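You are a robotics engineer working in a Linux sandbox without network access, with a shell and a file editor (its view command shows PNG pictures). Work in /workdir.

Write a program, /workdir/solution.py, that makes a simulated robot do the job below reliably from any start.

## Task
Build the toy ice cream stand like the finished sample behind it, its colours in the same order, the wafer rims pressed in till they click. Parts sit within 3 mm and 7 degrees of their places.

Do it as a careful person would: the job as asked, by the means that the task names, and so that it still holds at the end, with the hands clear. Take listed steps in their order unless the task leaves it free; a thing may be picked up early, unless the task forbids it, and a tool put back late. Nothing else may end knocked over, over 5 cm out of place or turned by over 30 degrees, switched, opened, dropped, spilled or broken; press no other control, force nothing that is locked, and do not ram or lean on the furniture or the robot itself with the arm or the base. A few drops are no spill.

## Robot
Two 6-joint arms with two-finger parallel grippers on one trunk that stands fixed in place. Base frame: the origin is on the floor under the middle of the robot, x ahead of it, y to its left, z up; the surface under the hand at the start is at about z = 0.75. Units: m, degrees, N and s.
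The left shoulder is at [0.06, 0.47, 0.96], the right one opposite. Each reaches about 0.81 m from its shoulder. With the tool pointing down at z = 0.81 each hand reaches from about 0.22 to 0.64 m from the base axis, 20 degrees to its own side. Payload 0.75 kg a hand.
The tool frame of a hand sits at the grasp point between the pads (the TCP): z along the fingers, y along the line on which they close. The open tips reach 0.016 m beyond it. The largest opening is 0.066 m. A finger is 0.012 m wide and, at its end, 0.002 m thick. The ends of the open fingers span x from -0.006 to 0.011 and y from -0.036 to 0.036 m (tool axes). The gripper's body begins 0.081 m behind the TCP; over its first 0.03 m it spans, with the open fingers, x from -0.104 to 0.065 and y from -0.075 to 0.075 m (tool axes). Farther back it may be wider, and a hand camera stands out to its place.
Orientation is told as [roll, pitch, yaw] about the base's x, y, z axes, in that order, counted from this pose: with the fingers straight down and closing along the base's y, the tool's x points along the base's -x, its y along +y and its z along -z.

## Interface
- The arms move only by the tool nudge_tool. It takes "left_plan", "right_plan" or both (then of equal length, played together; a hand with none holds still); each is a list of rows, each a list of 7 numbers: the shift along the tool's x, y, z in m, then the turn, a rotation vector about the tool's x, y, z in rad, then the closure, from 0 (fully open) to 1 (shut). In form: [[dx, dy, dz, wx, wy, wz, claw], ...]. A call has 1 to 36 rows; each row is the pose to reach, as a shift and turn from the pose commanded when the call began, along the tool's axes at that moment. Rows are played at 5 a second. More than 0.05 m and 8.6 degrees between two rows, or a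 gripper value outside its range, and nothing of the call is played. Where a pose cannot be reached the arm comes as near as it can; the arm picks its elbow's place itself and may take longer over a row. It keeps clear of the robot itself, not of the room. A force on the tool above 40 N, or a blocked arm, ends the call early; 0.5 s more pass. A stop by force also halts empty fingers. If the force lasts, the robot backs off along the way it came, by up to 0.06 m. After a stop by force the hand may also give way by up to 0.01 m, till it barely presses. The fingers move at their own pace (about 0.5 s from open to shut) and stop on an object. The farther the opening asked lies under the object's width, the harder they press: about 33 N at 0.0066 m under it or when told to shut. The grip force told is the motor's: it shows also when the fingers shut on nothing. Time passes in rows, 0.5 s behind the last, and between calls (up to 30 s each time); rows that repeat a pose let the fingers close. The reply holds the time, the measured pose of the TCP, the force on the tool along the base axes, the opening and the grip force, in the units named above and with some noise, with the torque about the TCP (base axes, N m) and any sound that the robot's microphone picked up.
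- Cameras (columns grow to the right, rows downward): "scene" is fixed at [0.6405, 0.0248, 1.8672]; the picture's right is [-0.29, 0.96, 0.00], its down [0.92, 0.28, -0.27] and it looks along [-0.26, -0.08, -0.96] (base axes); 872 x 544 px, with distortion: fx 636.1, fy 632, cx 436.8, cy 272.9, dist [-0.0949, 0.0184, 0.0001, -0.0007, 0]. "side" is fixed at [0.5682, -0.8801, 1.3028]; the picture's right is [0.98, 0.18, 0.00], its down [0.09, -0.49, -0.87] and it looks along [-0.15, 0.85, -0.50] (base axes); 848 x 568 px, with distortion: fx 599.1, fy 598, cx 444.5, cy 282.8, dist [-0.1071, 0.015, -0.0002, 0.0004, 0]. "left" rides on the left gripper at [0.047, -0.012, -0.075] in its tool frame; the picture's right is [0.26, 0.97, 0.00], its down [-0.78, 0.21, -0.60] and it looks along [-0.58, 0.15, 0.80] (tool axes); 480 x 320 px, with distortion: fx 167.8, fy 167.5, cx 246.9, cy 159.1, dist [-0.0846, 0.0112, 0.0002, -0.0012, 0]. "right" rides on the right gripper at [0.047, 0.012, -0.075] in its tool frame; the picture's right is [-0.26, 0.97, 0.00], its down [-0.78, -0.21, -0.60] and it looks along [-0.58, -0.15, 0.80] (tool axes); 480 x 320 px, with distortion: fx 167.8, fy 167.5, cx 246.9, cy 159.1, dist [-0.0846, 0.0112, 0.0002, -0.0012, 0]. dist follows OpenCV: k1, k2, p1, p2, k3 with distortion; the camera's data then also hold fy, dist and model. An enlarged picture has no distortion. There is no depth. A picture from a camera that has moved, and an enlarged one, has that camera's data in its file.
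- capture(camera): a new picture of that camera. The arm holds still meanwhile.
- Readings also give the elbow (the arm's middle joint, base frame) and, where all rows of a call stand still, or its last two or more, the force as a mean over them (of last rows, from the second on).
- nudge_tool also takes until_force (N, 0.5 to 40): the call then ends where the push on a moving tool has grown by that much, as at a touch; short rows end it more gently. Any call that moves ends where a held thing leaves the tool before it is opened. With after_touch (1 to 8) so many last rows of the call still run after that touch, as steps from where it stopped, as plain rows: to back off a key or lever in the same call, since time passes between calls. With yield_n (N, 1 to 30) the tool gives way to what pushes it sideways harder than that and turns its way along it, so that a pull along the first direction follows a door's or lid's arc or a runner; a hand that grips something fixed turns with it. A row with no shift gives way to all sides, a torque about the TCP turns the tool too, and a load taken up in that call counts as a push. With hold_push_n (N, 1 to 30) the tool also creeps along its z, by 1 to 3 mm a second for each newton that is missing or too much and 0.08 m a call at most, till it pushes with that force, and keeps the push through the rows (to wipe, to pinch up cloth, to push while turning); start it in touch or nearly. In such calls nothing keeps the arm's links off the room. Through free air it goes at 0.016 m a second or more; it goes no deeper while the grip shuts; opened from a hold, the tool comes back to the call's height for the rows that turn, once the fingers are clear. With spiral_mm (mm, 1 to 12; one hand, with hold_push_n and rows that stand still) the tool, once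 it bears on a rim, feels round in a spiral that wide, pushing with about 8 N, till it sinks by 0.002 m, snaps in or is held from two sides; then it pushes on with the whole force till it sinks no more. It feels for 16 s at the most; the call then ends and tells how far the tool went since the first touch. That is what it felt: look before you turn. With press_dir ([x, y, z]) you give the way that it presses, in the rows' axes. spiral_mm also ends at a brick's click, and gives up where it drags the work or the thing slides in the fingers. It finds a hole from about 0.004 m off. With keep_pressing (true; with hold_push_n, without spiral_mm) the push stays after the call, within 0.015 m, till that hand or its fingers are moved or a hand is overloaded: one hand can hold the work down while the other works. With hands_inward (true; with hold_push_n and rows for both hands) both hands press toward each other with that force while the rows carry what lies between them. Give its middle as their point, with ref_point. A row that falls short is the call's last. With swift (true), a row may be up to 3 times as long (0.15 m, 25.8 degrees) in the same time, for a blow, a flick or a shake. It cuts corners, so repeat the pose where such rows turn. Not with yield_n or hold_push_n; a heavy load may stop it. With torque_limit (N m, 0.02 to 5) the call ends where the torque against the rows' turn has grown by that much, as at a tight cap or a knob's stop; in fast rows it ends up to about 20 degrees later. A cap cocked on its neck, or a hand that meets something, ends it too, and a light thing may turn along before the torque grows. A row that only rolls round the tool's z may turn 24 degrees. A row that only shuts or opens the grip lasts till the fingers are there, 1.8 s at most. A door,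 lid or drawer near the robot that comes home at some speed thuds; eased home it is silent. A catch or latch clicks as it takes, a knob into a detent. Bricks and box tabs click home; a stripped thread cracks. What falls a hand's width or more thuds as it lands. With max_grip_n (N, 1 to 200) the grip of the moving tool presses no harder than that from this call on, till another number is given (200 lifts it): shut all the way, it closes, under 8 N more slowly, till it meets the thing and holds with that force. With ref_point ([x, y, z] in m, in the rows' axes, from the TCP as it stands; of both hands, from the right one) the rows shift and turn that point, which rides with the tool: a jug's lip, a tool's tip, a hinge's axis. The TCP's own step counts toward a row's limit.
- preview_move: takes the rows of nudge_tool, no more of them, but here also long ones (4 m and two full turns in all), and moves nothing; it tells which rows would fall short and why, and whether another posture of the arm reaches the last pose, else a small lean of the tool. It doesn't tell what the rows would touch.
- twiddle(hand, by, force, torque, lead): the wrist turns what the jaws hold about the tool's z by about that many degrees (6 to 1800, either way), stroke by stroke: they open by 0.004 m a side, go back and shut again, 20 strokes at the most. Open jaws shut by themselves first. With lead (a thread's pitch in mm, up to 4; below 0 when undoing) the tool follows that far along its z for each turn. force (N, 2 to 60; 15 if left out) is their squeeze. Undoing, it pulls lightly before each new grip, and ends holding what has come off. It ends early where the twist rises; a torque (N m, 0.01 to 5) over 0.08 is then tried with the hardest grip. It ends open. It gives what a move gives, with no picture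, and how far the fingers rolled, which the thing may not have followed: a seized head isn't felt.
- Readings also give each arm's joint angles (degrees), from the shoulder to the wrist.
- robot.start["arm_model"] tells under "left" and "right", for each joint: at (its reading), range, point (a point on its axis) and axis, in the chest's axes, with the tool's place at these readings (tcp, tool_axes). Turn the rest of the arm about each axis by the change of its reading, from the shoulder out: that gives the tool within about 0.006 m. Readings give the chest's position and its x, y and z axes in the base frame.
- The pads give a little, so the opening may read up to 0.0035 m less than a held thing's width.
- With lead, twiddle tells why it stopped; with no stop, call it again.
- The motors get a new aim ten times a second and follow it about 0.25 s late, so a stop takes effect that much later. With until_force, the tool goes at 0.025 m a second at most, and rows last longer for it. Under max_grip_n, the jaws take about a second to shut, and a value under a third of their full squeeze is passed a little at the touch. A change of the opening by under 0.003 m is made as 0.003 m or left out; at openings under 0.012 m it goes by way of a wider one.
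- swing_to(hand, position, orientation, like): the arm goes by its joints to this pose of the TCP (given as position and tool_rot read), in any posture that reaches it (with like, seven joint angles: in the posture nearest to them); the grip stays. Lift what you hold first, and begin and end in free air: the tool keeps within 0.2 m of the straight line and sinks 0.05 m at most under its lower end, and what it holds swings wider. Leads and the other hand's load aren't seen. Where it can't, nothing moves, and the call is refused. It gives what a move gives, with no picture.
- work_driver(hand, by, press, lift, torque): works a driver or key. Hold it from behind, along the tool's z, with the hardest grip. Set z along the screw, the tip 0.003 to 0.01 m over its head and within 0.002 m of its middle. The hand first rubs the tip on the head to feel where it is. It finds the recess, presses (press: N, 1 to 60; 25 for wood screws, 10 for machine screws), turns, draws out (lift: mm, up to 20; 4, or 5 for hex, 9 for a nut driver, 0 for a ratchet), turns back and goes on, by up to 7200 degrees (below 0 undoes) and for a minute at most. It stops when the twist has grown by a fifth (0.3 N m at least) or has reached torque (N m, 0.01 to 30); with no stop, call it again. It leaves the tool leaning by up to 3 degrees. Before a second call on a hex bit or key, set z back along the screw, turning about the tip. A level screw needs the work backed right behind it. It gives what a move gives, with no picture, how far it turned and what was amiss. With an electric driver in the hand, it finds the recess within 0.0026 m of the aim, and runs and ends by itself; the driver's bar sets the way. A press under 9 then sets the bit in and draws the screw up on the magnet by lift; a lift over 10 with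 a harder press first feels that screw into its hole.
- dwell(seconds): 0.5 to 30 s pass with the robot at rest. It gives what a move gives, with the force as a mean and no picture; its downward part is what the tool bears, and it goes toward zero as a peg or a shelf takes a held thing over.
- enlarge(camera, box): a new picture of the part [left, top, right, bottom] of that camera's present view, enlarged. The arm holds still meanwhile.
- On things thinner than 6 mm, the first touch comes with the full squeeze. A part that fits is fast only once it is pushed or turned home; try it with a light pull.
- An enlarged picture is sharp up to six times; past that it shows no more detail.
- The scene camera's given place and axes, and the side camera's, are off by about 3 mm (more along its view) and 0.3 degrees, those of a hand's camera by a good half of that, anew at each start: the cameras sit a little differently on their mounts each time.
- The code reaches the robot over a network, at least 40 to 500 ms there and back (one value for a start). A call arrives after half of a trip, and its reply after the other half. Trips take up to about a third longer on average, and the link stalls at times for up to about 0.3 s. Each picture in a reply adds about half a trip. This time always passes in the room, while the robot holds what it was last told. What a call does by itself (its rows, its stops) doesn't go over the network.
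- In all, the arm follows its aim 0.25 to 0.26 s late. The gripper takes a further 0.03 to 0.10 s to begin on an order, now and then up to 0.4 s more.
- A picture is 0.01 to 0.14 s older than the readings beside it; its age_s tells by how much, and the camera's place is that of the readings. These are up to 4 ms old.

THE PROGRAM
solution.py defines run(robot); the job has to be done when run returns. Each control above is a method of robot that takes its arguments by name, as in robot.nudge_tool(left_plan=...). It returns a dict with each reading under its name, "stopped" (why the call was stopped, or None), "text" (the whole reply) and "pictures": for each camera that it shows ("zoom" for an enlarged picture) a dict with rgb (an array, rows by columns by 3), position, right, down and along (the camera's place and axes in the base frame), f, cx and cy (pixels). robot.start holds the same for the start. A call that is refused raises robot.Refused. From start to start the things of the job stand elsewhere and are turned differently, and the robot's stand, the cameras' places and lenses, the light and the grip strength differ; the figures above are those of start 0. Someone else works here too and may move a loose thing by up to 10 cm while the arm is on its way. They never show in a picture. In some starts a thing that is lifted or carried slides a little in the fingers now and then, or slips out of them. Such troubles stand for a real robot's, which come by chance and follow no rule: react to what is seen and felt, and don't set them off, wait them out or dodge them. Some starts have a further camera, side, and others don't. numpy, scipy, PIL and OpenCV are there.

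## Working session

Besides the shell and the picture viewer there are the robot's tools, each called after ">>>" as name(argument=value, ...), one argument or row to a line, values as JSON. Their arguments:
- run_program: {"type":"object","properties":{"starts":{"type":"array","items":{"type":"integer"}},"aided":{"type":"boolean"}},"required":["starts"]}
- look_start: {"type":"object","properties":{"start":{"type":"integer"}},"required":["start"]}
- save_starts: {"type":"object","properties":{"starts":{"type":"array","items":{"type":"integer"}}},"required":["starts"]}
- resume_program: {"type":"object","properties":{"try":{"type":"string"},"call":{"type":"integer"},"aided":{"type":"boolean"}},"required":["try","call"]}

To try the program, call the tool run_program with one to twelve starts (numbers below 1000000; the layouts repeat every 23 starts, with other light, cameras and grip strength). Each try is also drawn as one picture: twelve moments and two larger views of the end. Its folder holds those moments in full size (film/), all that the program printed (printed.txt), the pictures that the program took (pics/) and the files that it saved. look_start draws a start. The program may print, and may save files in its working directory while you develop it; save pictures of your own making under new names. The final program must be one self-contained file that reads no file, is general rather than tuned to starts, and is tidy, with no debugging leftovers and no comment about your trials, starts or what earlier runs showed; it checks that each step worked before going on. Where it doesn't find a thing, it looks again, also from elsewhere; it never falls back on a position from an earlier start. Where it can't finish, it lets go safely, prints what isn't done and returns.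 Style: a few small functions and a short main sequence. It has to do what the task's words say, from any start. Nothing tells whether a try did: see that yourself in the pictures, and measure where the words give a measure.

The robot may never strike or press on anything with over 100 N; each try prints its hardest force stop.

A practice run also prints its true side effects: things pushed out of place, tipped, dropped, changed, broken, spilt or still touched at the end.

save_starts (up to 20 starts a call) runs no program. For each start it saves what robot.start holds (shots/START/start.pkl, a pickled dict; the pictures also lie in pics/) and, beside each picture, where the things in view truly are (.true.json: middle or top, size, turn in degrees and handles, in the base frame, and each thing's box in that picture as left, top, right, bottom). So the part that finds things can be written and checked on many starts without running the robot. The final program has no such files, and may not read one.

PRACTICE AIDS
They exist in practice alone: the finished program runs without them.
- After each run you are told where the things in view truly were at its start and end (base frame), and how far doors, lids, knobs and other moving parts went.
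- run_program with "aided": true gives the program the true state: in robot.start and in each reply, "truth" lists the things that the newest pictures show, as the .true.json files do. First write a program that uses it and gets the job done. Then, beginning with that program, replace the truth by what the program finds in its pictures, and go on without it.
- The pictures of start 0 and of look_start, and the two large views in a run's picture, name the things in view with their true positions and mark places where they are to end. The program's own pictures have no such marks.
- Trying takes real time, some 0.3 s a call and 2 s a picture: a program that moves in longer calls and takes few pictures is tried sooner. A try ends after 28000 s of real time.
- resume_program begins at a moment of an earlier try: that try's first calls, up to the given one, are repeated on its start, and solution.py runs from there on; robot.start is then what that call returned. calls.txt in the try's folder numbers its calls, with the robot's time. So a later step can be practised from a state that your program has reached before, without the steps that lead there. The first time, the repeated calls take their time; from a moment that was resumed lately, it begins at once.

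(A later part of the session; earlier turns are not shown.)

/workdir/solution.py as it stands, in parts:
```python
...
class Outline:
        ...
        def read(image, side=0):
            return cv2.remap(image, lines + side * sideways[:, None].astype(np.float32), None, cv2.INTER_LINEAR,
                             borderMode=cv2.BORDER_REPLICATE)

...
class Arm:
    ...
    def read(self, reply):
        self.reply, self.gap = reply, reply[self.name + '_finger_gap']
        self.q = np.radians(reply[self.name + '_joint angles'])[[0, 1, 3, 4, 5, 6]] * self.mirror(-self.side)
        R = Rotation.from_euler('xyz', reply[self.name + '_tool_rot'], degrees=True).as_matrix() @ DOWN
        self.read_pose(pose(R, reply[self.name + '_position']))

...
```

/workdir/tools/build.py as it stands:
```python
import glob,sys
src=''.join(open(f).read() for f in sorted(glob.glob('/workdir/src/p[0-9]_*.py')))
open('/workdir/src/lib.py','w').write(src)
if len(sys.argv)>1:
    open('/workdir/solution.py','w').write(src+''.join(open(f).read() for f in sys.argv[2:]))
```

```bash
cd /workdir && python tools/build.py x dev/hooks.py && python -c "import ast;ast.parse(open('solution.py').read())" && wc -l solution.py && cat src/p8_job.py
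```

```text
2216 solution.py


# ---------------------------------------------------------------- picking and placing

ENTRY = {'pillar': 16 * MM, 'deck': 16 * MM, 'cone': 20 * MM, 'rim': 14 * MM, 'scoop': 18 * MM}
SOCKET_DEPTH, RIM_TOP, PRESS_GAP = 12 * MM, 17 * MM, 30


def refit(world, guide, views, near, riders=()):
    """Corrects the pose of things that stand together from these views, if the first of them shows them."""
    found, share, far_off = tracked(guide, views, near, 2 * near, world.things(*guide))
    if share < (.55 if far_off else .35):
        return False
    move_along({*guide, *riders}, found[0].T @ inv(guide[0].T))
    return True


def refit_support(world, support, view):
    guide, riders = (world.top, world.stand) if support is world.base else ([support], [])
    in_sight = border_found(guide, view, world.things(*guide))[1] > 20
    return in_sight and refit(world, guide, [view], spread(1.5, .1, .02, 1), riders)


def swung(arm, view, others):
    """The best fit for a held part that may have slid, or swung about the line between the pads."""
    frame, trials = arm.T @ shift(PAD_X, 0, TIP - 8 * MM), []
    how_far = np.array([4, .5, 4, 1, 8, 1] if arm.hold.usual else [8, 3, 8, 12, 10, 12]) * MM_AND_DEG
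    for swing in frame @ pose(ry(np.arange(-90, 91, 15) * DEG)) @ inv(frame):
        part = arm.load.at(swing @ arm.T @ arm.taken)
        part.T = rough_align([part], view, frame, how_far, others, tries=300) @ part.T
        trials.append(part.at(align([part], [view], frame, how_far, others, (8, 6, 4, 3, 2, 1.5))[0] @ part.T))
    return max(trials, key=lambda part: edges_found(part, [view], others))


def in_hand(world, arm):
    """Checks that the part is still held, and corrects its pose in the tool's frame.  Returns the view past it."""
    if not arm.holding:
        raise Failed(f'the {arm.load.kind} is not in the fingers')
    view, others, kind = arm.look(world.things()), world.things(), arm.load.kind
    wobble, pitch = 1 if arm.hold.usual else 4, 8 if kind == 'rim' else 2
    near, far = np.array([[1.5, .5, 1.5, wobble, pitch, wobble], [6, .5, 6, wobble, 12, wobble]]) * MM_AND_DEG
    (part,), share, slid = tracked([arm.load.at(arm.T @ arm.taken)], [view], near, far, others, arm.T[:3, :3])
    if share < .75 and kind != 'scoop':
        other = swung(arm, view, others)
        if edges_found(other, [view], others) > edges_found(part, [view], others) + .12:
            part, share, slid = other, edges_found(other, [view], others), True
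    if share < (.25 if kind == 'scoop' else .4):
        raise Failed(f'the {kind} does not sit in the fingers as it should')
    arm.load.T = inv(arm.T) @ part.T
    if slid:
        arm.taken = arm.load.T
    view.blind |= cv2.dilate(view.paint(part.shape.solids, part.T), np.ones((5, 5)))
    return view


def check_attitude(world, thing, views):
    """From above it is hard to tell how high a part lies, and which way up a scoop is; the hand's views tell."""
    others = world.things(thing)
    if thing.kind == 'scoop' and len(views) > 2:
        other, _ = identify(Arm.zoom(views[0], thing.middle, .05), ['scoop'], thing.colour, thing.middle, others, views[1:])
    else:
        other = propped(thing, views[::-1], others)
    differs = norm(other.middle - thing.middle) > 4 * MM or tilt_of(inv(thing.T) @ other.T) > 10 * DEG
    if differs and edges_found(other, views[:-1], others) > edges_found(thing, views[:-1], others) + .08:
        thing.T = other.T
        raise Failed(f'the {thing.kind} lies otherwise than it seemed')


def pick(world, thing, arm, grip, T):
    """Takes the part with the tool at T, or as far from T as the part turns out to be from where it seemed."""
    G, spot, views = inv(thing.T) @ T, thing.middle, [world.close_up(thing)]
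    arm.grip(grip.opening * MM)
    world.travel(arm, arm.joints(T @ shift(z=-BACK_OFF)))
    for distance in (BACK_OFF, .024):
        arm.settle(thing.T @ G @ shift(z=-distance), 3 * MM)
        views.insert(0, arm.look(world.things()))
        if not refit(world, [thing], views, leeway(thing)):
            world.loose.remove(thing)
            raise Failed(f'the {thing.kind} is not where it was')
        if norm(thing.middle - spot) > 12 * MM:
            raise Failed(f'the {thing.kind} has been moved')
        check_attitude(world, thing, views)
    if world.take_on(thing, views[-1]):
        return let_go(arm)
    lowest = apply(thing.T @ G, hand_corners(grip.opening))[:, 2].min()
    T = above(thing.T @ G, max(0, TABLE + OFF_TABLE - lowest))
    arm.move(T @ shift(z=-3 * MM), .005)
    arm.settle(T, 1.5 * MM, tries=5)
    for force in (7, grip.force):
        arm.grip(0, force)
    if not max(grip.width - (14 if thing.kind == 'cone' else 7) * MM, 5 * MM) < arm.gap < grip.width + 5 * MM:
        arm.grip(grip.opening * MM)
        raise Failed(f'the fingers did not get the {thing.kind}')
    world.loose.remove(thing)
    off = untwist(inv(arm.T) @ thing.T @ G) * [1, 0, 1, 0, 1, 0]
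    arm.taken, arm.hold = twist(off) @ inv(G), grip
    arm.load = thing.at(arm.taken)
    arm.move(above(arm.T, LIFT[thing.kind]), .006)
    in_hand(world, arm)


def bring(world, arm, places):
    """Carries the held part to above the best of the places.  Returns that place, or None if it reaches none."""
    place = best_release(arm, places, world.room())
    if place:
        hover = above(place.T, LIFT[arm.load.kind]) @ inv(arm.load.T)
        world.travel(arm, arm.joints(hover))
        arm.settle(hover, 3 * MM)
    return place


def sight(world, arm, support):
    """Looks at the held part and at what it is to go on; from aside, if the part itself hides that."""
    hover, view = arm.T, in_hand(world, arm)
    if support is None or refit_support(world, support, view):
        return
    for aside in (.07, .13):
        world.travel(arm, arm.joints(shift(-aside, 0, .3 * aside) @ hover))
        if refit_support(world, support, in_hand(world, arm)):
            return world.travel(arm, arm.joints(hover))
    raise Failed(f'the {support.kind} is not where it was')


def lower(arm, T):
    """Sets the held part down at T, with a light push."""
    tool, foot = T @ inv(arm.load.T), arm.load.T[:3, 3]
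    arm.line_up(above(tool, ENTRY[arm.load.kind]), foot)
    arm.slide(above(tool, -1 * MM), -1.5 * UP, foot)


def step_in(arm, T, attempt):
    """Works the held pillar into its socket: tilted, its low side first, along the line in which the arm is stiff."""
    def tool(side, ahead, up, tilt):
        edge = above(T, SOCKET_DEPTH + up * MM) @ side @ shift(y=(12 + ahead) * MM)
        return edge @ pose(rx(-tilt * DEG)) @ shift(y=-12 * MM) @ inv(side) @ inv(arm.load.T)

    outward, foot = unit((T[:3, 3] - arm.shoulder) * [1, 1, 0]), arm.load.T[:3, 3]
    sides = sorted(sides_of('pillar'), key=lambda side: -abs((T @ side)[:3, 1] @ outward + .05))
    reach = [arm.joints(np.array([tool(side, -5, 8, 12), tool(side, 1.5, -3, 12)])) for side in sides]
    sides = [side for side, q in zip(sides, reach) if in_range(q).all() and q[:, 2].min() > 38 * DEG][:2]
    if not sides:
        return lower(arm, T)
    side = sides[attempt % len(sides)]
    arm.line_up(tool(side, -5, 4, 12), foot)
    for ahead, up, tilt, push in ((-5, -2.5, 12, 1.5), (1.5, -3, 12, 1.5), (.5, -6, 4, 3)):
        arm.slide(tool(side, ahead, up, tilt), -push * UP, foot)
    if arm.carried.T[2, 3] < T[2, 3] + SOCKET_DEPTH - 1 * MM:
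        arm.slide(tool(side, 0, -13, 0), -3 * UP, foot)


def seat(world, arm, place):
    """Brings the held part into the place and checks that it sits there."""
    kind, support = arm.load.kind, place.support
    for attempt in range(4):
        turned = bring(world, arm, [place])
        if not turned:
            raise Failed(f'the {kind} cannot be put in its place the way it is held')
        before = arm.load.T
        sight(world, arm, support)
        if apart(before, arm.load.T)[1] > 8 * DEG:
            continue
        if support is world.base and kind == 'pillar':
            step_in(arm, turned.T, attempt)
        else:
            lower(arm, turned.T)
        view = in_hand(world, arm)
        if support:
            refit_support(world, support, view)
        if arm.carried.sits_at(turned.T, 7 * MM if support else .02, 6 * MM if support and kind != 'cone' else .012):
            return
        arm.slide(above(arm.T, 1 * MM))
        arm.move(above(arm.T, LIFT[kind]), .006)
    raise Failed(f'the {kind} does not go in')


def lay_down(world, arm, place):
    """Stands the deck on one end and lays it down, letting it swing between the fingers while the hand rights itself."""
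    if not (turned := bring(world, arm, [place])):
        raise Failed('the deck cannot be turned over the way it is held')
    lower(arm, turned.T)
    deck, pinch = arm.carried, shift(PAD_X, 0, TIP - 5 * MM)
    corners, start, share = apply(deck.T, deck.shape.corners), arm.T @ pinch, np.linspace(0, 1, 25)[1:, None]
    foot, axis = corners[np.argsort(corners[:, 2])[:2]].mean(0), unit(np.cross(deck.T[:3, 2], UP))
    arc = foot + turn(axis * share * (tilt_of(deck.T) - 3 * DEG)) @ (start[:3, 3] - foot)
    paths = [pose(turn(-axis * share ** 2 * back * DEG) @ start[:3, :3], arc) @ inv(pinch) for back in range(30, 91, 10)]
    costs = [sum(cheapest(arm, T[None], 'deck', arm.hold.opening, world.room())[0] for T in path[5::6]) for path in paths]
    if min(costs) < np.inf:
        arm.grip(0, 7)
        with contextlib.suppress(Failed):
            arm.follow(arm.joints(paths[np.argmin(costs)]))


def let_go(arm):
    """Opens the fingers and draws the hand back."""
    if arm.strain.any():
        arm.slide(arm.T)
    if arm.load:
        arm.grip(arm.hold.opening * MM)
    arm.load = None
    way = arm.joints(between(arm.T, arm.T @ shift(z=-BACK_OFF), .008))
    arm.follow(way[in_range(way)])


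def put(world, arm, place):
    """Sets the held part in the place, draws the hand back and looks where the part has come to rest."""
    if arm.load.kind == 'deck' and place.rest is not place:
        lay_down(world, arm, place)
    else:
        seat(world, arm, place)
    thing = arm.carried
    let_go(arm)
    world.loose.append(thing)
    view = arm.look(world.things())
    world.park(arm)
    close_up = world.close_up(thing)
    seen = refit(world, [thing], [view, close_up], spread(2, 2, 3, 3))
    if place.support is world.base:
        refit_support(world, world.base, view)
        if not (seen and world.take_on(thing, close_up)):
            raise Failed(f'the {thing.kind} does not sit in its place')


def fingertips_on(world, rim):
    """The best way to put the fingertips on a rim: the arm, its tool's pose, and the point of it that touches."""
    room, options = world.room(rim), []
    for arm, lean in itertools.product(world.arms, np.arange(-50, 51, 10) * DEG):
        tip = np.array([PAD_X - np.sign(lean) * 8 * MM, 0, TIP])
        tools = above(rim.T, RIM_TOP) @ sides_of('scoop') @ pose(ry(lean) @ DOWN) @ shift(*-tip)
        cost, best = cheapest(arm, tools, 'rim', PRESS_GAP, room)
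        options += [(cost + norm(arm.T[:3, 3] - rim.middle) * 3, arm, tools[best], tip)] if cost < np.inf else []
    if not options:
        raise Failed('no hand reaches the rim to press it')
    return min(options, key=lambda option: option[0])[1:]


def press_home(world, slot):
    """Presses a rim into its cone with the fingertips till it clicks."""
    rim = world.built['rim', slot]
    arm, T, tip = fingertips_on(world, rim)
    G, heard = inv(rim.T) @ T, ''
    arm.grip(PRESS_GAP * MM)
    world.travel(arm, arm.joints(above(T, LIFT['rim'])))
    if not refit_support(world, world.base, arm.look(world.things())):
        raise Failed('the stand is not where it was')
    T = rim.T @ G
    arm.line_up(above(T, 7 * MM), tip)
    for force in (3, 10, 15, 20, 25, 30, 0):
        if not heard or not force:
            arm.slide(T, -force * UP, tip)
            heard += ''.join(word for word in ('snap', 'click') if word in str(arm.reply.get('heard')))
    arm.move(above(T, LIFT['rim']), .006)
    world.presses[slot] += 1
    if not heard:
        raise Failed('the rim did not click')
    world.clicked.add(slot)


def read_label(world):
    """The sample's label faces the robot.  A base that shows its blank side instead gets the colours the other way round."""
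    def marks():
        across, up = np.meshgrid(np.arange(-50, 51, 2), np.arange(4, 13, 2))
        return apply(world.base.T, np.stack([across.ravel(), np.full(across.size, -46), up.ravel()], 1) * MM), across.ravel()

    (points, across), room, options = marks(), world.room(), []
    for arm, heading, lean, distance in itertools.product(world.arms, range(50, 131, 20), (0, 15, 30), (.16, .2)):
        tool = world.base.T @ pose(rz(heading * DEG) @ ry(-lean * DEG) @ DOWN, (0, -46 * MM, 8 * MM)) @ shift(*-apply(arm.mount, distance * UP))
        if not hidden(points, apply(tool, arm.mount[:3, 3]), world.things(world.base), 2 * MM).any():
            options.append((cheapest(arm, tool[None], 'rim', 66, room)[0] + abs(heading - 90) / 10 - lean / 10 + 30 * distance, arm, tool))
    cost, arm, tool = min(options, key=lambda option: option[0], default=(np.inf, None, None))
    if cost < np.inf:
        arm.grip(OPENING)
        world.travel(arm, arm.joints(tool))
        view = arm.look(world.things())
        if not refit_support(world, world.base, view):
            raise Failed('the stand is not where it was')
        red, green, _ = view.lookup(view.rgb, view.project(marks()[0])).T
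        tint = np.log(green / red)
        if tint[np.abs(across) < 15].mean() - np.median(tint[np.abs(across) > 28]) < .06:
            world.flavours = {slot: world.flavours[-slot] for slot in world.flavours}
    world.label_read = True


def free_hand(world, arm):
    """After a mishap: sets down on the table what the hand still holds, and draws the hand back."""
    if arm.holding:
        arm.slide(above(arm.T, 1 * MM))
        thing = arm.carried
        for attitude in (rx(LYING[thing.kind][0][0] * DEG), thing.T[:3, :3]):
            place = bring(world, arm, world.free_spots(thing, attitude))
            if place:
                lower(arm, place.T)
                break
    if arm.load or not world.parked(arm):
        let_go(arm)


# ---------------------------------------------------------------- the job

def lies_over(thing, other):
    """Whether the other would meet the thing if it were lifted."""
    lifted = above(other.T, np.array([.006, .02, .035]))
    return thing.middle[2] > other.middle[2] and Room([thing]).clearance(other.shape.solids, lifted).min() < -2 * MM


def walled_in(world, thing):
    """Whether the stand will be in the way when the part's turn comes."""
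    stand = world.finished(before=thing.kind)
    if Room(stand).clearance(thing.shape.solids, above(thing.T, np.array([0, .02, .035]))).min() < 6 * MM:
        return True
    room = Room(world.sample + [world.base] + stand)
    return norm(thing.middle - world.base.middle) < .25 and easiest_pick(world.arms, thing, room) > 14


def routes(world, thing, slots, doubt, direct=True):
    """The cheapest route for the part to each of the slots.  Stations and improvised grips are only tried as need be."""
    def plan(stations=(), grips=()):
        found = [route(world.arms, thing, [world.place(thing.kind, slot)], stations, room, doubt, direct, grips) for slot in slots]
        return found, [cost for cost, _ in found]

    room = world.room(thing)
    found, costs = plan()
    if max(costs) > 2.5 * MOVE_COST:
        stations = world.stations(thing)
        found, costs = plan(stations)
        if min(costs) > 3 * MOVE_COST and (min(costs) == np.inf or easiest_pick(world.arms, thing, room) > 6):
            found, costs = plan(stations, [grip for arm in world.arms for grip in improvised(arm, thing, room)])
    return found


def set_aside(world, thing, doubt):
    """The move that takes a part to a station from which it can go on well."""
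    return min(routes(world, thing, world.slots_for(thing), doubt, direct=False), key=lambda found: found[0])[1]


def build_on(world, parts, slots, doubt):
    """The hardest move of the best way to share these parts out among the slots."""
    found = {}
    for thing in parts:
        own = [slot for slot in slots if slot in world.slots_for(thing)]
        found.update(zip(itertools.product([thing], own), routes(world, thing, own, doubt)) if own else ())
    costs = np.array([[min(found.get((thing, slot), [np.inf])[0], 999) for slot in slots] for thing in parts])
    chosen = [found[parts[i], slots[j]] for i, j in zip(*linear_sum_assignment(costs)) if costs[i, j] < 999]
    return max(chosen, key=lambda r: r[0], default=(0, None))[1]


def moves(world, doubt):
    """Moves that would get on with the job, or None where there is no way; the most pressing first."""
    parts = [t for t in world.loose if t.kind in GRIPS]
    for kind, slots in world.open_places():
        due = [t for t in parts if t.kind == kind]
        for thing in parts:
            if thing not in due and (any(lies_over(thing, t) for t in due) or walled_in(world, thing)):
                yield set_aside(world, thing, doubt)
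        free = [t for t in due if not any(lies_over(other, t) for other in parts)]
        if free:
            yield build_on(world, free, slots, doubt)
            for thing in parts:
                if thing not in due and any(Room([t]).clearance(thing.shape.solids, thing.T[None]) < FAR for t in free):
                    yield set_aside(world, thing, doubt)


def sweeps(world):
    """For parts too far off for any grip: an arm, and the poses between which its fingertips push one toward the other arm."""
    for thing in world.loose:
        if thing.kind in GRIPS and min(norm(thing.middle - arm.shoulder) for arm in world.arms) > .74 and not set_aside(world, thing, 0):
            room = world.room(thing)
            for short, arm, lean, roll in itertools.product(np.arange(-5, 16, 5) * MM, world.arms, range(45, 61, 5), (0, np.pi)):
                x, y, _ = thing.middle - arm.shoulder
                tool = shift(*thing.middle) @ pose(rz(np.arctan2(y, x))) @ shift(-short, 0, 6 * MM) @ pose(ry(-lean * DEG) @ DOWN @ rz(roll))
                swings = np.array([thing.shape.radius + 5 * MM, -15 * MM]) * arm.side / np.hypot(x, y)
                ends = twist(np.outer(swings, np.eye(6)[5]), arm.shoulder) @ tool @ shift(-PAD_X, 0, -TIP)
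                if all(cheapest(arm, T[None], 'rim', 0, room)[0] < np.inf for T in ends):
                    yield arm, ends


def shove(world, arm, ends):
    start, end = ends
    arm.grip(0, 7)
    world.travel(arm, arm.joints(above(start, LIFT['rim'])))
    for T in (start, end, above(end, LIFT['rim'])):
        arm.move(T, .004)


def next_step(world, doubt):
    """Does the next thing that the job needs."""
    if world.to_press():
        press_home(world, world.to_press()[0])
    elif sweep := next(sweeps(world), None):
        shove(world, *sweep)
    elif 'scoop' in dict(world.open_places()) and not world.label_read:
        read_label(world)
    elif move := next(filter(None, moves(world, doubt)), None):
        thing, arm, grip, T, place = move
        pick(world, thing, arm, grip, T)
        if arm.load:
            put(world, arm, place)
    elif not any(world.take_on(thing) for thing in world.loose if thing.kind in GRIPS):
        raise Failed('no part that is needed is found within reach')


def clear_hands(world):
    for arm in world.arms:
        free_hand(world, arm)
        world.park(arm)


def build(world):
    """Works step by step, with a look from above after each.  After several setbacks all parts are found
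    afresh, and there is more chance in the choice of a grip."""
    setbacks, doubt = 0, 0.0
    for _ in range(70):
        try:
            clear_hands(world)
            world.survey(afresh=setbacks in (3, 5, 7))
            if not world.undone():
                return
            next_step(world, doubt)
            setbacks, doubt = 0, doubt / 2
        except Failed as trouble:
            print('Trying again:', trouble)
            setbacks, doubt = setbacks + 1, doubt + 1
        if setbacks > 7:
            return


def run(robot):
    world = World(robot)
    for stage in (World.begin, build, clear_hands):
        try:
            stage(world)
        except Failed as trouble:
            print('Cut short:', trouble)
    print('Not done: ' + ', '.join(world.undone()) if world.undone() else 'The stand is built.')
```

>>> run_program(
  starts=[91,92,93,94,95],
  aided=true,
)

```text
start 91: the program ran to its end; ended at 1124 s after 614 calls; force stops 0; side effects: none; picture: runs/057_start91/film.png
truly, at the start (base frame, m): stand base middle [0.442, 0.029, 0.758], turned -92.0 degrees; cone deck middle [0.312, 0.042, 0.755], turned 101.0 degrees; stand pillar middle [0.396, -0.204, 0.79], turned 72.0 degrees; stand pillar middle [0.529, -0.036, 0.79], turned -16.0 degrees; wafer cone middle [0.32, 0.436, 0.762], turned 52.0 degrees; ice cream scoop middle [0.288, -0.141, 0.776], turned 8.0 degrees; wafer cone middle [0.452, 0.186, 0.762], turned -118.0 degrees; ice cream scoop middle [0.576, 0.13, 0.776], turned -113.0 degrees; wafer cone middle [0.43, 0.498, 0.762], turned -132.0 degrees; ice cream scoop middle [0.292, -0.29, 0.776], turned 88.0 degrees; wafer rim middle [0.445, 0.444, 0.758], turned -100.0 degrees; wafer rim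 middle [0.336, 0.325, 0.758], turned -113.0 degrees; wafer rim middle [0.416, 0.307, 0.758], turned -81.0 degrees; peg board middle [0.537, -0.25, 0.759], turned -90.0 degrees; wooden cone stand middle [0.537, 0.35, 0.783], turned -90.0 degrees
truly, at the end (base frame, m): stand base middle [0.442, 0.028, 0.758], turned -92.0 degrees; cone deck middle [0.443, 0.028, 0.823], turned -92.0 degrees; stand pillar middle [0.438, -0.08, 0.794], turned -32.0 degrees; stand pillar middle [0.447, 0.136, 0.794], turned -32.0 degrees; wafer cone middle [0.446, 0.095, 0.811], turned 148.0 degrees; ice cream scoop middle [0.445, 0.096, 0.867], turned 132.0 degrees; wafer cone middle [0.44, -0.04, 0.811], turned 88.0 degrees; ice cream scoop middle [0.443, 0.027, 0.867], turned -48.0 degrees; wafer cone middle [0.443, 0.028, 0.811], turned 28.0 degrees; ice cream scoop middle [0.441, -0.04, 0.866], turned -41.0 degrees; wafer rim middle [0.446, 0.095, 0.846], turned -92.0 degrees; wafer rim middle [0.44, -0.04, 0.846], turned 27.0 degrees; wafer rim middle [0.443, 0.028, 0.846], turned -152.0 degrees; crocodile tail middle [0.324, -0.6, 0.77], turned -94.0 degrees; crocodile back middle [0.427, -0.59, 0.768], turned -88.0 degrees; wheel axle middle [0.307, -0.79, 0.772], turned -86.0 degrees
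Trying again: the scoop is not where it was
The stand is built.
END calls 614 clock 1121.7 cpu 182

start 92: the program ran to its end; ended at 1085 s after 591 calls; force stops 0; side effects: none; picture: runs/057_start92/film.png
truly, at the start (base frame, m): stand base middle [0.456, 0.017, 0.758], turned -91.0 degrees; cone deck middle [0.304, 0.002, 0.755], turned -100.0 degrees; stand pillar middle [0.29, -0.254, 0.79], turned -143.0 degrees; stand pillar middle [0.566, -0.04, 0.79], turned 23.0 degrees; wafer cone middle [0.455, 0.173, 0.762], turned -136.0 degrees; ice cream scoop middle [0.624, -0.232, 0.776], turned 83.0 degrees; wafer cone middle [0.317, 0.335, 0.762], turned -141.0 degrees; ice cream scoop middle [0.385, -0.234, 0.776], turned 8.0 degrees; wafer cone middle [0.417, 0.389, 0.762], turned -21.0 degrees; ice cream scoop middle [0.598, -0.411, 0.776], turned -85.0 degrees; wafer rim middle [0.376, 0.404, 0.758], turned -98.0 degrees; wafer rim middle [0.381, 0.318, 0.758], turned -85.0 degrees; wafer rim middle [0.348, 0.232, 0.758], turned -69.0 degrees; wooden cone stand middle [0.491, 0.316, 0.783], turned -91.0 degrees; peg board middle [0.487, -0.3, 0.759], turned -90.0 degrees
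truly, at the end (base frame, m): stand base middle [0.456, 0.016, 0.758], turned -91.0 degrees; cone deck middle [0.456, 0.017, 0.823], turned 89.0 degrees; stand pillar middle [0.454, -0.092, 0.794], turned 149.0 degrees; stand pillar middle [0.458, 0.124, 0.794], turned 89.0 degrees; wafer cone middle [0.456, 0.017, 0.811], turned 29.0 degrees; ice cream scoop middle [0.458, 0.085, 0.867], turned 34.0 degrees; wafer cone middle [0.458, 0.085, 0.811], turned 29.0 degrees; ice cream scoop middle [0.457, 0.017, 0.867], turned 64.0 degrees; wafer cone middle [0.455, -0.051, 0.811], turned -31.0 degrees; ice cream scoop middle [0.456, -0.051, 0.867], turned -98.0 degrees; wafer rim middle [0.458, 0.085, 0.846], turned 29.0 degrees; wafer rim middle [0.456, 0.017, 0.846], turned -151.0 degrees; wafer rim middle [0.455, -0.051, 0.846], turned -152.0 degrees; crocodile tail middle [0.274, -0.65, 0.77], turned -94.0 degrees; crocodile back middle [0.377, -0.64, 0.768], turned -88.0 degrees; end cap middle [0.408, 0.735, 0.76], turned -90.0 degrees
The stand is built.
END calls 591 clock 1082.5 cpu 182

start 93: the program ran to its end; ended at 1100 s after 597 calls; force stops 0; side effects: none; picture: runs/057_start93/film.png
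truly, at the start (base frame, m): stand base middle [0.507, 0.05, 0.758], turned -90.0 degrees; cone deck middle [0.371, 0.115, 0.755], turned -72.0 degrees; stand pillar middle [0.457, -0.188, 0.79], turned 106.0 degrees; stand pillar middle [0.613, -0.309, 0.79], turned 63.0 degrees; wafer cone middle [0.335, 0.372, 0.767], turned -31.0 degrees; ice cream scoop middle [0.314, -0.137, 0.776], turned 117.0 degrees; wafer cone middle [0.348, 0.166, 0.772], turned -65.0 degrees; ice cream scoop middle [0.635, -0.065, 0.776], turned 22.0 degrees; wafer cone middle [0.552, 0.302, 0.779], turned 84.0 degrees; ice cream scoop middle [0.617, 0.107, 0.776], turned -142.0 degrees; wafer rim middle [0.397, 0.394, 0.758], turned -125.0 degrees; wafer rim middle [0.35, 0.317, 0.758], turned -115.0 degrees; wafer rim middle [0.521, 0.317, 0.759], turned -84.0 degrees; peg board middle [0.537, -0.25, 0.759], turned -90.0 degrees; wooden cone stand middle [0.647, 0.375, 0.783], turned -103.0 degrees
truly, at the end (base frame, m): stand base middle [0.507, 0.05, 0.758], turned -90.0 degrees; cone deck middle [0.508, 0.05, 0.823], turned 90.0 degrees; stand pillar middle [0.507, 0.158, 0.794], turned 30.0 degrees; stand pillar middle [0.508, -0.058, 0.794], turned 90.0 degrees; wafer cone middle [0.509, -0.018, 0.811], turned -90.0 degrees; ice cream scoop middle [0.508, 0.118, 0.866], turned 160.0 degrees; wafer cone middle [0.508, 0.05, 0.811], turned 90.0 degrees; ice cream scoop middle [0.509, 0.05, 0.867], turned -13.0 degrees; wafer cone middle [0.508, 0.118, 0.811], turned -150.0 degrees; ice cream scoop middle [0.509, -0.017, 0.867], turned -50.0 degrees; wafer rim middle [0.508, 0.05, 0.846], turned -30.0 degrees; wafer rim middle [0.508, 0.118, 0.846], turned -30.0 degrees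; wafer rim middle [0.509, -0.018, 0.846], turned -150.0 degrees; crocodile tail middle [0.324, -0.6, 0.77], turned -94.0 degrees; crocodile back middle [0.427, -0.59, 0.768], turned -88.0 degrees; wheel axle middle [0.307, -0.79, 0.772], turned -86.0 degrees
The stand is built.
END calls 597 clock 1098.0 cpu 170

start 94: the program ran to its end; ended at 1245 s after 727 calls; force stops 0; side effects: none; picture: runs/057_start94/film.png
truly, at the start (base frame, m): stand base middle [0.527, -0.072, 0.758], turned -81.0 degrees; cone deck middle [0.322, -0.122, 0.755], turned -66.0 degrees; stand pillar middle [0.709, -0.233, 0.79], turned 97.0 degrees; stand pillar middle [0.438, -0.272, 0.79], turned 161.0 degrees; wafer cone middle [0.335, 0.218, 0.762], turned 5.0 degrees; ice cream scoop middle [0.617, -0.316, 0.776], turned -10.0 degrees; wafer cone middle [0.385, -0.038, 0.762], turned -175.0 degrees; ice cream scoop middle [0.292, -0.385, 0.776], turned 99.0 degrees; wafer cone middle [0.522, 0.179, 0.762], turned 31.0 degrees; ice cream scoop middle [0.64, -0.445, 0.776], turned -110.0 degrees; wafer rim middle [0.394, 0.343, 0.758], turned -90.0 degrees; wafer rim middle [0.504, 0.285, 0.758], turned -104.0 degrees; wafer rim middle [0.486, 0.155, 0.758], turned -71.0 degrees; peg board middle [0.537, -0.35, 0.759], turned -90.0 degrees; wooden cone stand middle [0.598, 0.238, 0.783], turned -91.0 degrees; crocodile back middle [0.427, -0.69, 0.768], turned -88.0 degrees
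truly, at the end (base frame, m): stand base middle [0.526, -0.074, 0.758], turned -81.0 degrees; cone deck middle [0.526, -0.073, 0.823], turned 99.0 degrees; stand pillar middle [0.509, 0.033, 0.794], turned -21.0 degrees; stand pillar middle [0.542, -0.18, 0.794], turned 99.0 degrees; wafer cone middle [0.516, -0.006, 0.811], turned -141.0 degrees; ice cream scoop middle [0.516, -0.006, 0.867], turned 37.0 degrees; wafer cone middle [0.526, -0.073, 0.811], turned 39.0 degrees; ice cream scoop middle [0.527, -0.073, 0.867], turned -88.0 degrees; wafer cone middle [0.537, -0.14, 0.811], turned 39.0 degrees; ice cream scoop middle [0.537, -0.14, 0.867], turned -44.0 degrees; wafer rim middle [0.537, -0.14, 0.846], turned -141.0 degrees; wafer rim middle [0.516, -0.006, 0.846], turned -141.0 degrees; wafer rim middle [0.526, -0.073, 0.846], turned -81.0 degrees; crocodile tail middle [0.324, -0.7, 0.77], turned -94.0 degrees; crocodile back middle [0.427, -0.69, 0.768], turned -88.0 degrees; end cap middle [0.458, 0.685, 0.76], turned -90.0 degrees
Trying again: the pillar lies otherwise than it seemed
Trying again: a move was refused: row 1 steps farther than a row can; nothing moved
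The stand is built.
END calls 727 clock 1243.7 cpu 189

start 95: the program ran to its end; ended at 1283 s after 648 calls; force stops 0; side effects: none; picture: runs/057_start95/film.png
truly, at the start (base frame, m): stand base middle [0.541, 0.011, 0.758], turned -88.0 degrees; cone deck middle [0.385, 0.068, 0.755], turned -90.0 degrees; stand pillar middle [0.281, -0.047, 0.79], turned -171.0 degrees; stand pillar middle [0.448, -0.114, 0.79], turned -5.0 degrees; wafer cone middle [0.352, 0.369, 0.762], turned -105.0 degrees; ice cream scoop middle [0.649, -0.156, 0.776], turned 76.0 degrees; wafer cone middle [0.624, 0.252, 0.762], turned 173.0 degrees; ice cream scoop middle [0.431, -0.319, 0.776], turned -15.0 degrees; wafer cone middle [0.456, 0.145, 0.762], turned 11.0 degrees; ice cream scoop middle [0.345, -0.167, 0.776], turned -80.0 degrees; wafer rim middle [0.29, 0.41, 0.758], turned -125.0 degrees; wafer rim middle [0.433, 0.352, 0.758], turned -80.0 degrees; wafer rim middle [0.405, 0.243, 0.758], turned -67.0 degrees; wooden cone stand middle [0.537, 0.35, 0.783], turned -90.0 degrees; peg board middle [0.537, -0.25, 0.759], turned -90.0 degrees
truly, at the end (base frame, m): stand base middle [0.539, 0.012, 0.758], turned -88.0 degrees; cone deck middle [0.54, 0.012, 0.823], turned -88.0 degrees; stand pillar middle [0.534, 0.12, 0.794], turned 92.0 degrees; stand pillar middle [0.544, -0.096, 0.794], turned 32.0 degrees; wafer cone middle [0.537, 0.08, 0.811], turned -28.0 degrees; ice cream scoop middle [0.537, 0.08, 0.867], turned 37.0 degrees; wafer cone middle [0.54, 0.012, 0.811], turned 32.0 degrees; ice cream scoop middle [0.54, 0.012, 0.867], turned 44.0 degrees; wafer cone middle [0.543, -0.056, 0.811], turned 152.0 degrees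; ice cream scoop middle [0.543, -0.056, 0.867], turned -5.0 degrees; wafer rim middle [0.537, 0.08, 0.846], turned 93.0 degrees; wafer rim middle [0.54, 0.012, 0.846], turned -147.0 degrees; wafer rim middle [0.543, -0.056, 0.846], turned -150.0 degrees; crocodile tail middle [0.324, -0.6, 0.77], turned -94.0 degrees; crocodile back middle [0.427, -0.59, 0.768], turned -88.0 degrees; wheel axle middle [0.307, -0.79, 0.772], turned -86.0 degrees
The stand is built.
END calls 648 clock 1280.2 cpu 154
```

```bash
cd /workdir && cat src/p3_arm.py && grep -n -B14 -A6 "refused\|lies otherwise" runs/057_start94/log.txt | cut -c1-200
```

```text
# ---------------------------------------------------------------- arms

UPPER, FORE, HAND, BEND = .3058, .3, .19975, 78.775 * DEG
HAND_TO_TOOL = np.array([[0, 0, 1.], [0, 1, 0], [-1, 0, 0]])
DOWN = np.diag([-1., 1, -1])
SIDES = {'left': 1, 'right': -1}
OPENING = 66 * MM
# The joints, here: waist, shoulder, elbow, forearm roll, wrist pitch, wrist roll.  Moves are planned between LOW and HIGH.
LOW, HIGH = np.array([[-150, -85, 20, -150, 7, -170], [150, 68.5, 165, 150, 120, 170]]) * DEG
STOPS = np.array([[-170, -100, 13, -174, 2, -174], [170, 69.8, 172, 174, 125, 174]]) * DEG
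PLAY = np.array([.29, .47, .41, .1, .12, .15]) * DEG   # how far friction leaves each behind its aim
GIVE = np.array([0, .77, .71, 6.3, 3.3, 0]) * DEG      # how far each gives to the arm's weight
STIFFNESS = np.array([83, 245, 245, 52, 88, 50])       # N m / rad
SCATTER = .13 * DEG                                    # of where each comes to rest


def links(q):
    """Elbow, wrist and tool pose, from the shoulder."""
    q = np.moveaxis(q, -1, 0)
    waist = rz(q[0])
    elbow = (waist @ ry(q[1] - BEND))[..., 0] * UPPER
    forearm = waist @ ry(q[1] + q[2] - np.pi / 2)
    wrist = elbow + forearm[..., 0] * FORE
    hand = forearm @ rx(q[3]) @ ry(q[4]) @ rx(q[5])
    return elbow, wrist, pose(hand @ HAND_TO_TOOL, wrist + hand[..., 0] * HAND)


def forward(q):
    return links(q)[2]


def backward(T):
    """The joint angles for tool poses; where the arm is too short, it is stretched out toward them."""
    x, y, z = np.moveaxis(T[..., :3, 3] - HAND * T[..., :3, 2], -1, 0)
    c = (x * x + y * y + z * z - UPPER ** 2 - FORE ** 2) / (2 * UPPER * FORE)
    bend = np.arccos(np.clip(c, -1, 1))
    rise = np.arctan2(z, np.hypot(x, y)) + np.arctan2(FORE * np.sin(bend), UPPER + FORE * np.cos(bend))
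    waist = np.arctan2(y, x)
    M = np.swapaxes(rz(waist) @ ry(bend - rise), -1, -2) @ T[..., :3, :3] @ HAND_TO_TOOL.T
    return np.stack([waist, BEND - rise, np.pi / 2 - BEND + bend, np.arctan2(M[..., 1, 0], -M[..., 2, 0]),
                     np.arccos(np.clip(M[..., 0, 0], -1, 1)), np.arctan2(M[..., 0, 1], M[..., 0, 2])], -1)


def in_range(q, low=LOW, high=HIGH):
    return ((q > low) & (q < high)).all(-1)


def sag(q, force=ORIGIN, point=ORIGIN):
    """By how much the aim of each joint has to lead it to bear the arm's weight and exert the force at this point of the tool."""
    elbow, wrist, T = links(q[..., None, :] + np.vstack([np.eye(6) * TINY, np.zeros(6)]))
    height = elbow[..., 2] / UPPER + .73 * (wrist - elbow)[..., 2] / FORE + .09 * T[..., 2, 2]
    work = (T[..., :3, :3] @ point + T[..., :3, 3]) @ force
    strain = GIVE * height[..., None] + work[..., None] / STIFFNESS
    return (np.diagonal(strain, 0, -2, -1) - strain[..., 6, :]) / TINY


def between(A, B, step, turn_step=5 * DEG, least=1):
    """Poses on the straight way from A to B, ending with B."""
    x = untwist(B @ inv(A), A[:3, 3])
    n = int(np.ceil(max(norm(x[:3]) / step, norm(x[3:]) / turn_step, least, 1)))
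    return twist(np.outer(np.arange(1, n + 1) / n, x), A[:3, 3]) @ A


def joint_line(a, b):
    """Joint angles on the straight way from a to b, close enough for one row each."""
    fine = np.linspace(a, b, 200)
    T = forward(fine)
    shifts = norm(np.diff(T[:, :3, 3], axis=0)) / .03
    turns = norm(np.diff(T[:, :3, :3], axis=0).reshape(-1, 9)) / np.sqrt(2) / (6.5 * DEG)
    rows = np.r_[0, np.cumsum(np.maximum(np.maximum(shifts, turns), np.abs(b - a).max() / 200 / (8 * DEG)) + 1e-9)]
    marks = np.linspace(0, rows[-1], int(rows[-1]) + 2)[1:]
    return a + np.outer(np.interp(marks, rows, np.linspace(0, 1, 200)), b - a)


class Arm:
    """One arm.  errors holds what its readings are off by: the joints' zeros, its stand, its camera's mount.
    load is the part in its fingers, with its pose in the tool's frame; taken is that pose when the part last
    shifted, and hold the grip on it."""

    SPREAD = np.r_[[2 * DEG] * 6, [.006, .006, .003], [.4 * DEG] * 3, [.0013, .0013, .0035], [.25 * DEG] * 3]

    def __init__(self, robot, name):
        self.robot, self.name, self.side = robot, name, SIDES[name]
        self.shoulder = np.array([.06, .47 * self.side, .96])
        self.errors, self.claw = np.zeros(18), 0.0
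        self.table = self.load = self.taken = self.hold = None
        self.read(robot.start)
        self.aim, self.goal, self.doubt = self.q + sag(self.q), self.q, np.full(6, SCATTER ** 2)
        self.slack, self.strain = np.zeros(6), np.zeros(6)
        self.mount = inv(self.T) @ View(robot.start['pictures'][name]).T

    def read(self, reply):
        self.reply, self.gap = reply, reply[self.name + '_finger_gap']
        self.q = np.radians(reply[self.name + '_joint angles'])[[0, 1, 3, 4, 5, 6]] * self.mirror(-self.side)
        R = Rotation.from_euler('xyz', reply[self.name + '_tool_rot'], degrees=True).as_matrix() @ DOWN
        self.read_pose(pose(R, reply[self.name + '_position']))

    def read_pose(self, T):
        """The pose is read more finely than the joints are."""
        q = backward(shift(*-self.shoulder) @ T)
        if np.abs(q - self.q).max() < 2 * DEG:
            self.q = q

    @staticmethod
    def mirror(side):
        return np.array([side, 1, 1, side, 1, side])

    def stand(self, errors):
        return shift(*self.shoulder) @ twist(errors[6:12])

    def tool_at(self, q, errors=None):
        errors = self.errors if errors is None else errors
        return self.stand(errors) @ forward(q + errors[:6])

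    def camera_at(self, q, errors):
        return self.tool_at(q, errors) @ self.mount @ twist(errors[12:])

    def look(self, things):
        """A picture from the hand's camera."""
        view = View(self.robot.capture(camera=self.name)['pictures'][self.name], self)
        self.read_pose(view.T @ inv(self.mount))
        view.q, view.T = self.q, self.camera_at(self.q, self.errors)
        view.blind = cv2.dilate(view.paint(hand_shape(round(self.gap / MM))[:2], self.T), np.ones((7, 7)))
        return view.lit(things + [self.carried] if self.load else things)

    @staticmethod
    def zoom(whole, point, radius):
        """The part of a hand's picture around the point, as a camera that faces it would show it."""
        part, along = copy.copy(whole), unit(point - whole.eye)
        right = unit(np.cross(whole.T[:3, 1], along))
        part.T, part.dist, part.memory = pose(np.c_[right, np.cross(along, right), along], whole.eye), np.zeros(5), {}
        part.focal, half = whole.focal * 1.5, int(min(radius * whole.scale(point) * 1.5, 250))
        part.size, part.centre = np.full(2, 2 * half + 1), np.full(2, half)
        rays = np.dstack([*(np.mgrid[-half:half + 1, -half:half + 1][::-1] / part.focal[:, None, None]), np.ones(part.size)])
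        pixels = whole.project(apply(part.T, rays)).astype(np.float32)
        part.rgb, part.blind = cv2.remap(whole.rgb, pixels, None, cv2.INTER_LINEAR), (~whole.shows(pixels)).astype(np.uint8)
        return part

    @property
    def T(self):
        return self.tool_at(self.q)

    @property
    def carried(self):
        return self.load.at(self.T @ self.load.T)

    @property
    def holding(self):
        return self.load is not None and self.gap > 5 * MM

    def joints(self, T):
        return backward(inv(self.stand(self.errors)) @ T) - self.errors[:6]

    def send(self, rows, aim, **limits):
        """Plays rows that end at this aim of the joints.  Returns why they were stopped, if they were."""
        try:
            self.read(self.robot.nudge_tool(**{self.name + '_plan': [[*row, self.claw] for row in rows]}, **limits))
        except self.robot.Refused as refusal:
            raise Failed(f'a move was refused: {refusal}') from refusal
        self.aim = aim
        if self.reply['stopped']:
            self.aim, self.goal, self.doubt = self.q, self.q, np.full(6, DEG ** 2)
        return self.reply['stopped']

    def play(self, aims):
        aims = np.clip(aims, *STOPS)
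        if stopped := self.send([untwist(T).tolist() for T in inv(forward(self.aim)) @ forward(aims)], aims[-1]):
            raise Failed(f'the {self.name} arm was stopped: {stopped}')

    def follow(self, path):
        """Goes through these joint angles in free air, leading each joint by what weight and friction take.
        Where it arrives tells by how much the aims are off."""
        for first in range(0, len(path), 36):
            part, before = path[first:first + 36], self.q
            self.slack *= len(path) > 1
            self.play(part + sag(part) + self.friction(self.q, part))
            self.goal, self.strain = part[-1], np.zeros(6)
            self.doubt += np.square(.01 * (self.q - before)) + np.square(.2 * SCATTER)
            rest = self.q + sag(self.q)
            slid = (np.abs(self.slack) == 1) & (np.abs(self.q - before) > SCATTER)
            gain = slid * self.doubt / (self.doubt + SCATTER ** 2)
            aim = self.aim + gain * (rest + PLAY * self.slack - self.aim)
            self.aim, self.doubt = np.clip(aim, rest - PLAY - 2 * SCATTER, rest + PLAY + 2 * SCATTER), self.doubt * (1 - gain)

    def friction(self, start, path):
        leads = []
        for step in np.diff([start, *path], axis=0):
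            self.slack = np.clip(self.slack + step / SCATTER, -1, 1)
            leads.append(PLAY * self.slack)
        return leads

    def move(self, T, step=.02):
        self.follow(self.joints(between(self.T, T, step)))

    def slide(self, T, force=ORIGIN, point=ORIGIN, step=1.5 * MM):
        """Moves in touch with something: on from the last goal, whether or not the tool has reached that,
        and more and more with this force at this point of the tool."""
        strain = sag(self.joints(T), force, point) - sag(self.joints(T))
        path = self.joints(between(self.tool_at(self.goal), T, step, 1.5 * DEG, np.abs(strain - self.strain).max() / (.4 * DEG))[-36:])
        self.play(path + sag(path) + self.friction(self.goal, path) + np.linspace(self.strain, strain, len(path) + 1)[1:])
        self.goal, self.strain = path[-1], strain

    def settle(self, T, within, tries=3):
        """Corrects the pose till the tool is this near to T, or for so many tries if it is not far off."""
        if not in_range(self.joints(T), *STOPS):
            raise Failed(f'the {self.name} hand cannot get there')
        missed = 0
        for attempt in itertools.count():
            distance, angle = apart(T, self.T)
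            near = distance < within + 3 * MM
            if near and (attempt >= tries or (distance < within and angle < 1 * DEG)):
                return
            missed = 0 if near or not attempt else missed + distance
            if missed > 30 * MM:
                raise Failed(f'the {self.name} hand is held up')
            self.move(T)

    def line_up(self, T, point):
        """Brings this point of the tool over where it would be at T, ready for a move straight down."""
        self.move(T, .006)
        for _ in range(4):
            off = apply(self.T, point) - apply(T, point)
            if norm(off[:2]) > 1 * MM or off[2] < -2.5 * MM or apart(T, self.T)[1] > .7 * DEG:
                self.move(above(T, max(off[2], 0)))
        self.slack *= 0

    def grip(self, gap, force=200):
        self.claw = float(np.clip(1 - gap / OPENING, 0, 1))
        self.send([[0] * 6] * 2, self.aim, max_grip_n=force)
1-begin errors:
2-   #65 survey new: [] missing []
3-      TRUE base [0.527, -0.072, 0.758] -81.0
4-#65 t=101 cpu=59 PICK pillar red [ 707.  -236.3  790. ] tilt 0 right usual [ 0 48  0  0  9 30] w 23.8 tool 30 q [ 18.5  64.6  36.5   9.1  50.4 152.7]
5-   #70 refit pillar [-0.   0.2 -0. ][-0.   0.  -0.8] share 0.65   ERR[-0.  -0.2 -0. ] 0.0 0.6
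6-      propped pillar 2 edges 0.71 ERR[-0.  -0.2 -0. ] 0.0 0.6 -> 0.90 ERR[ 0.2 -0.7 -4.5] 0.1 0.5 !! cpu 0.5
7:Trying again: the pillar lies otherwise than it seemed
8-   #73 survey new: [] missing []
9-      TRUE base [0.527, -0.072, 0.758] -81.0
10-#73 t=160 cpu=61 PICK pillar red [ 707.1 -236.6  785.6] tilt 0 right usual [ 0 48  0  0  9 30] w 23.8 tool 30 q [ 18.6  64.9  36.7   8.8  49.7 153.6]
11-      settle [-6.2  8.1 -0.1][0.1 0.2 0.9] [ 3.1 -4.3  0.5][ 0.4  0.1 -0.4] [ 0.5 -0.3 -2.4][ 0.3  0.2 -0.2]
12-   #79 refit pillar [-1.   0.9 -0. ][-0.   0.   1.2] share 0.99 FAR  ERR[-0.8  0.2 -4.4] 0.1 1.7 !!
13-      propped pillar 2 edges 0.66 ERR[-0.8  0.2 -4.4] 0.1 1.7 !! cpu 0.5
14-   #81 refit pillar [ 0.9 -0.8  0. ][ 0.  -0.  -0.4] share 0.74   ERR[ 0.  -0.6 -4.4] 0.1 1.3 !!
15-      propped pillar 3 edges 0.60 ERR[ 0.  -0.6 -4.4] 0.1 1.3 !! cpu 0.6
16-   #84 shut (7,) 23.6
17-   #85 shut (200,) 22.8
18-   #87 in_hand gap 22.8/23.8 [ 0.5  0.5 -2.7][0.5 1.  0.2] share 0.87  ERR[-1.6 -1.1 -1.6] 0.0 0.1
19-#87 PUT base [ 541.3 -182.3  753.8]
20:Trying again: a move was refused: row 1 steps farther than a row can; nothing moved
21-   #91 lower q [ 27.6  11.4 128.9  36.4  48.   56.8] tool 30
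22-      #92 at [-2.2 -1.2 16.9][-0.3  0.1  0.3] F [0.8 0.8 2.9]
23-      #93 at [-1.3 -0.3 16.1][-0.   0.   0.1] F [-3.3 -0.5  1. ]
24-      #94 at [-0.7 -0.  16.5][ 0. -0. -0.] F [-2.4 -0.5  1.2]
25-      #95 at [-2.9  2.   3.9][0.7 0.3 0.1] F [-1.2 -2.9 18.9]
26-      above pillar False 0.00
```

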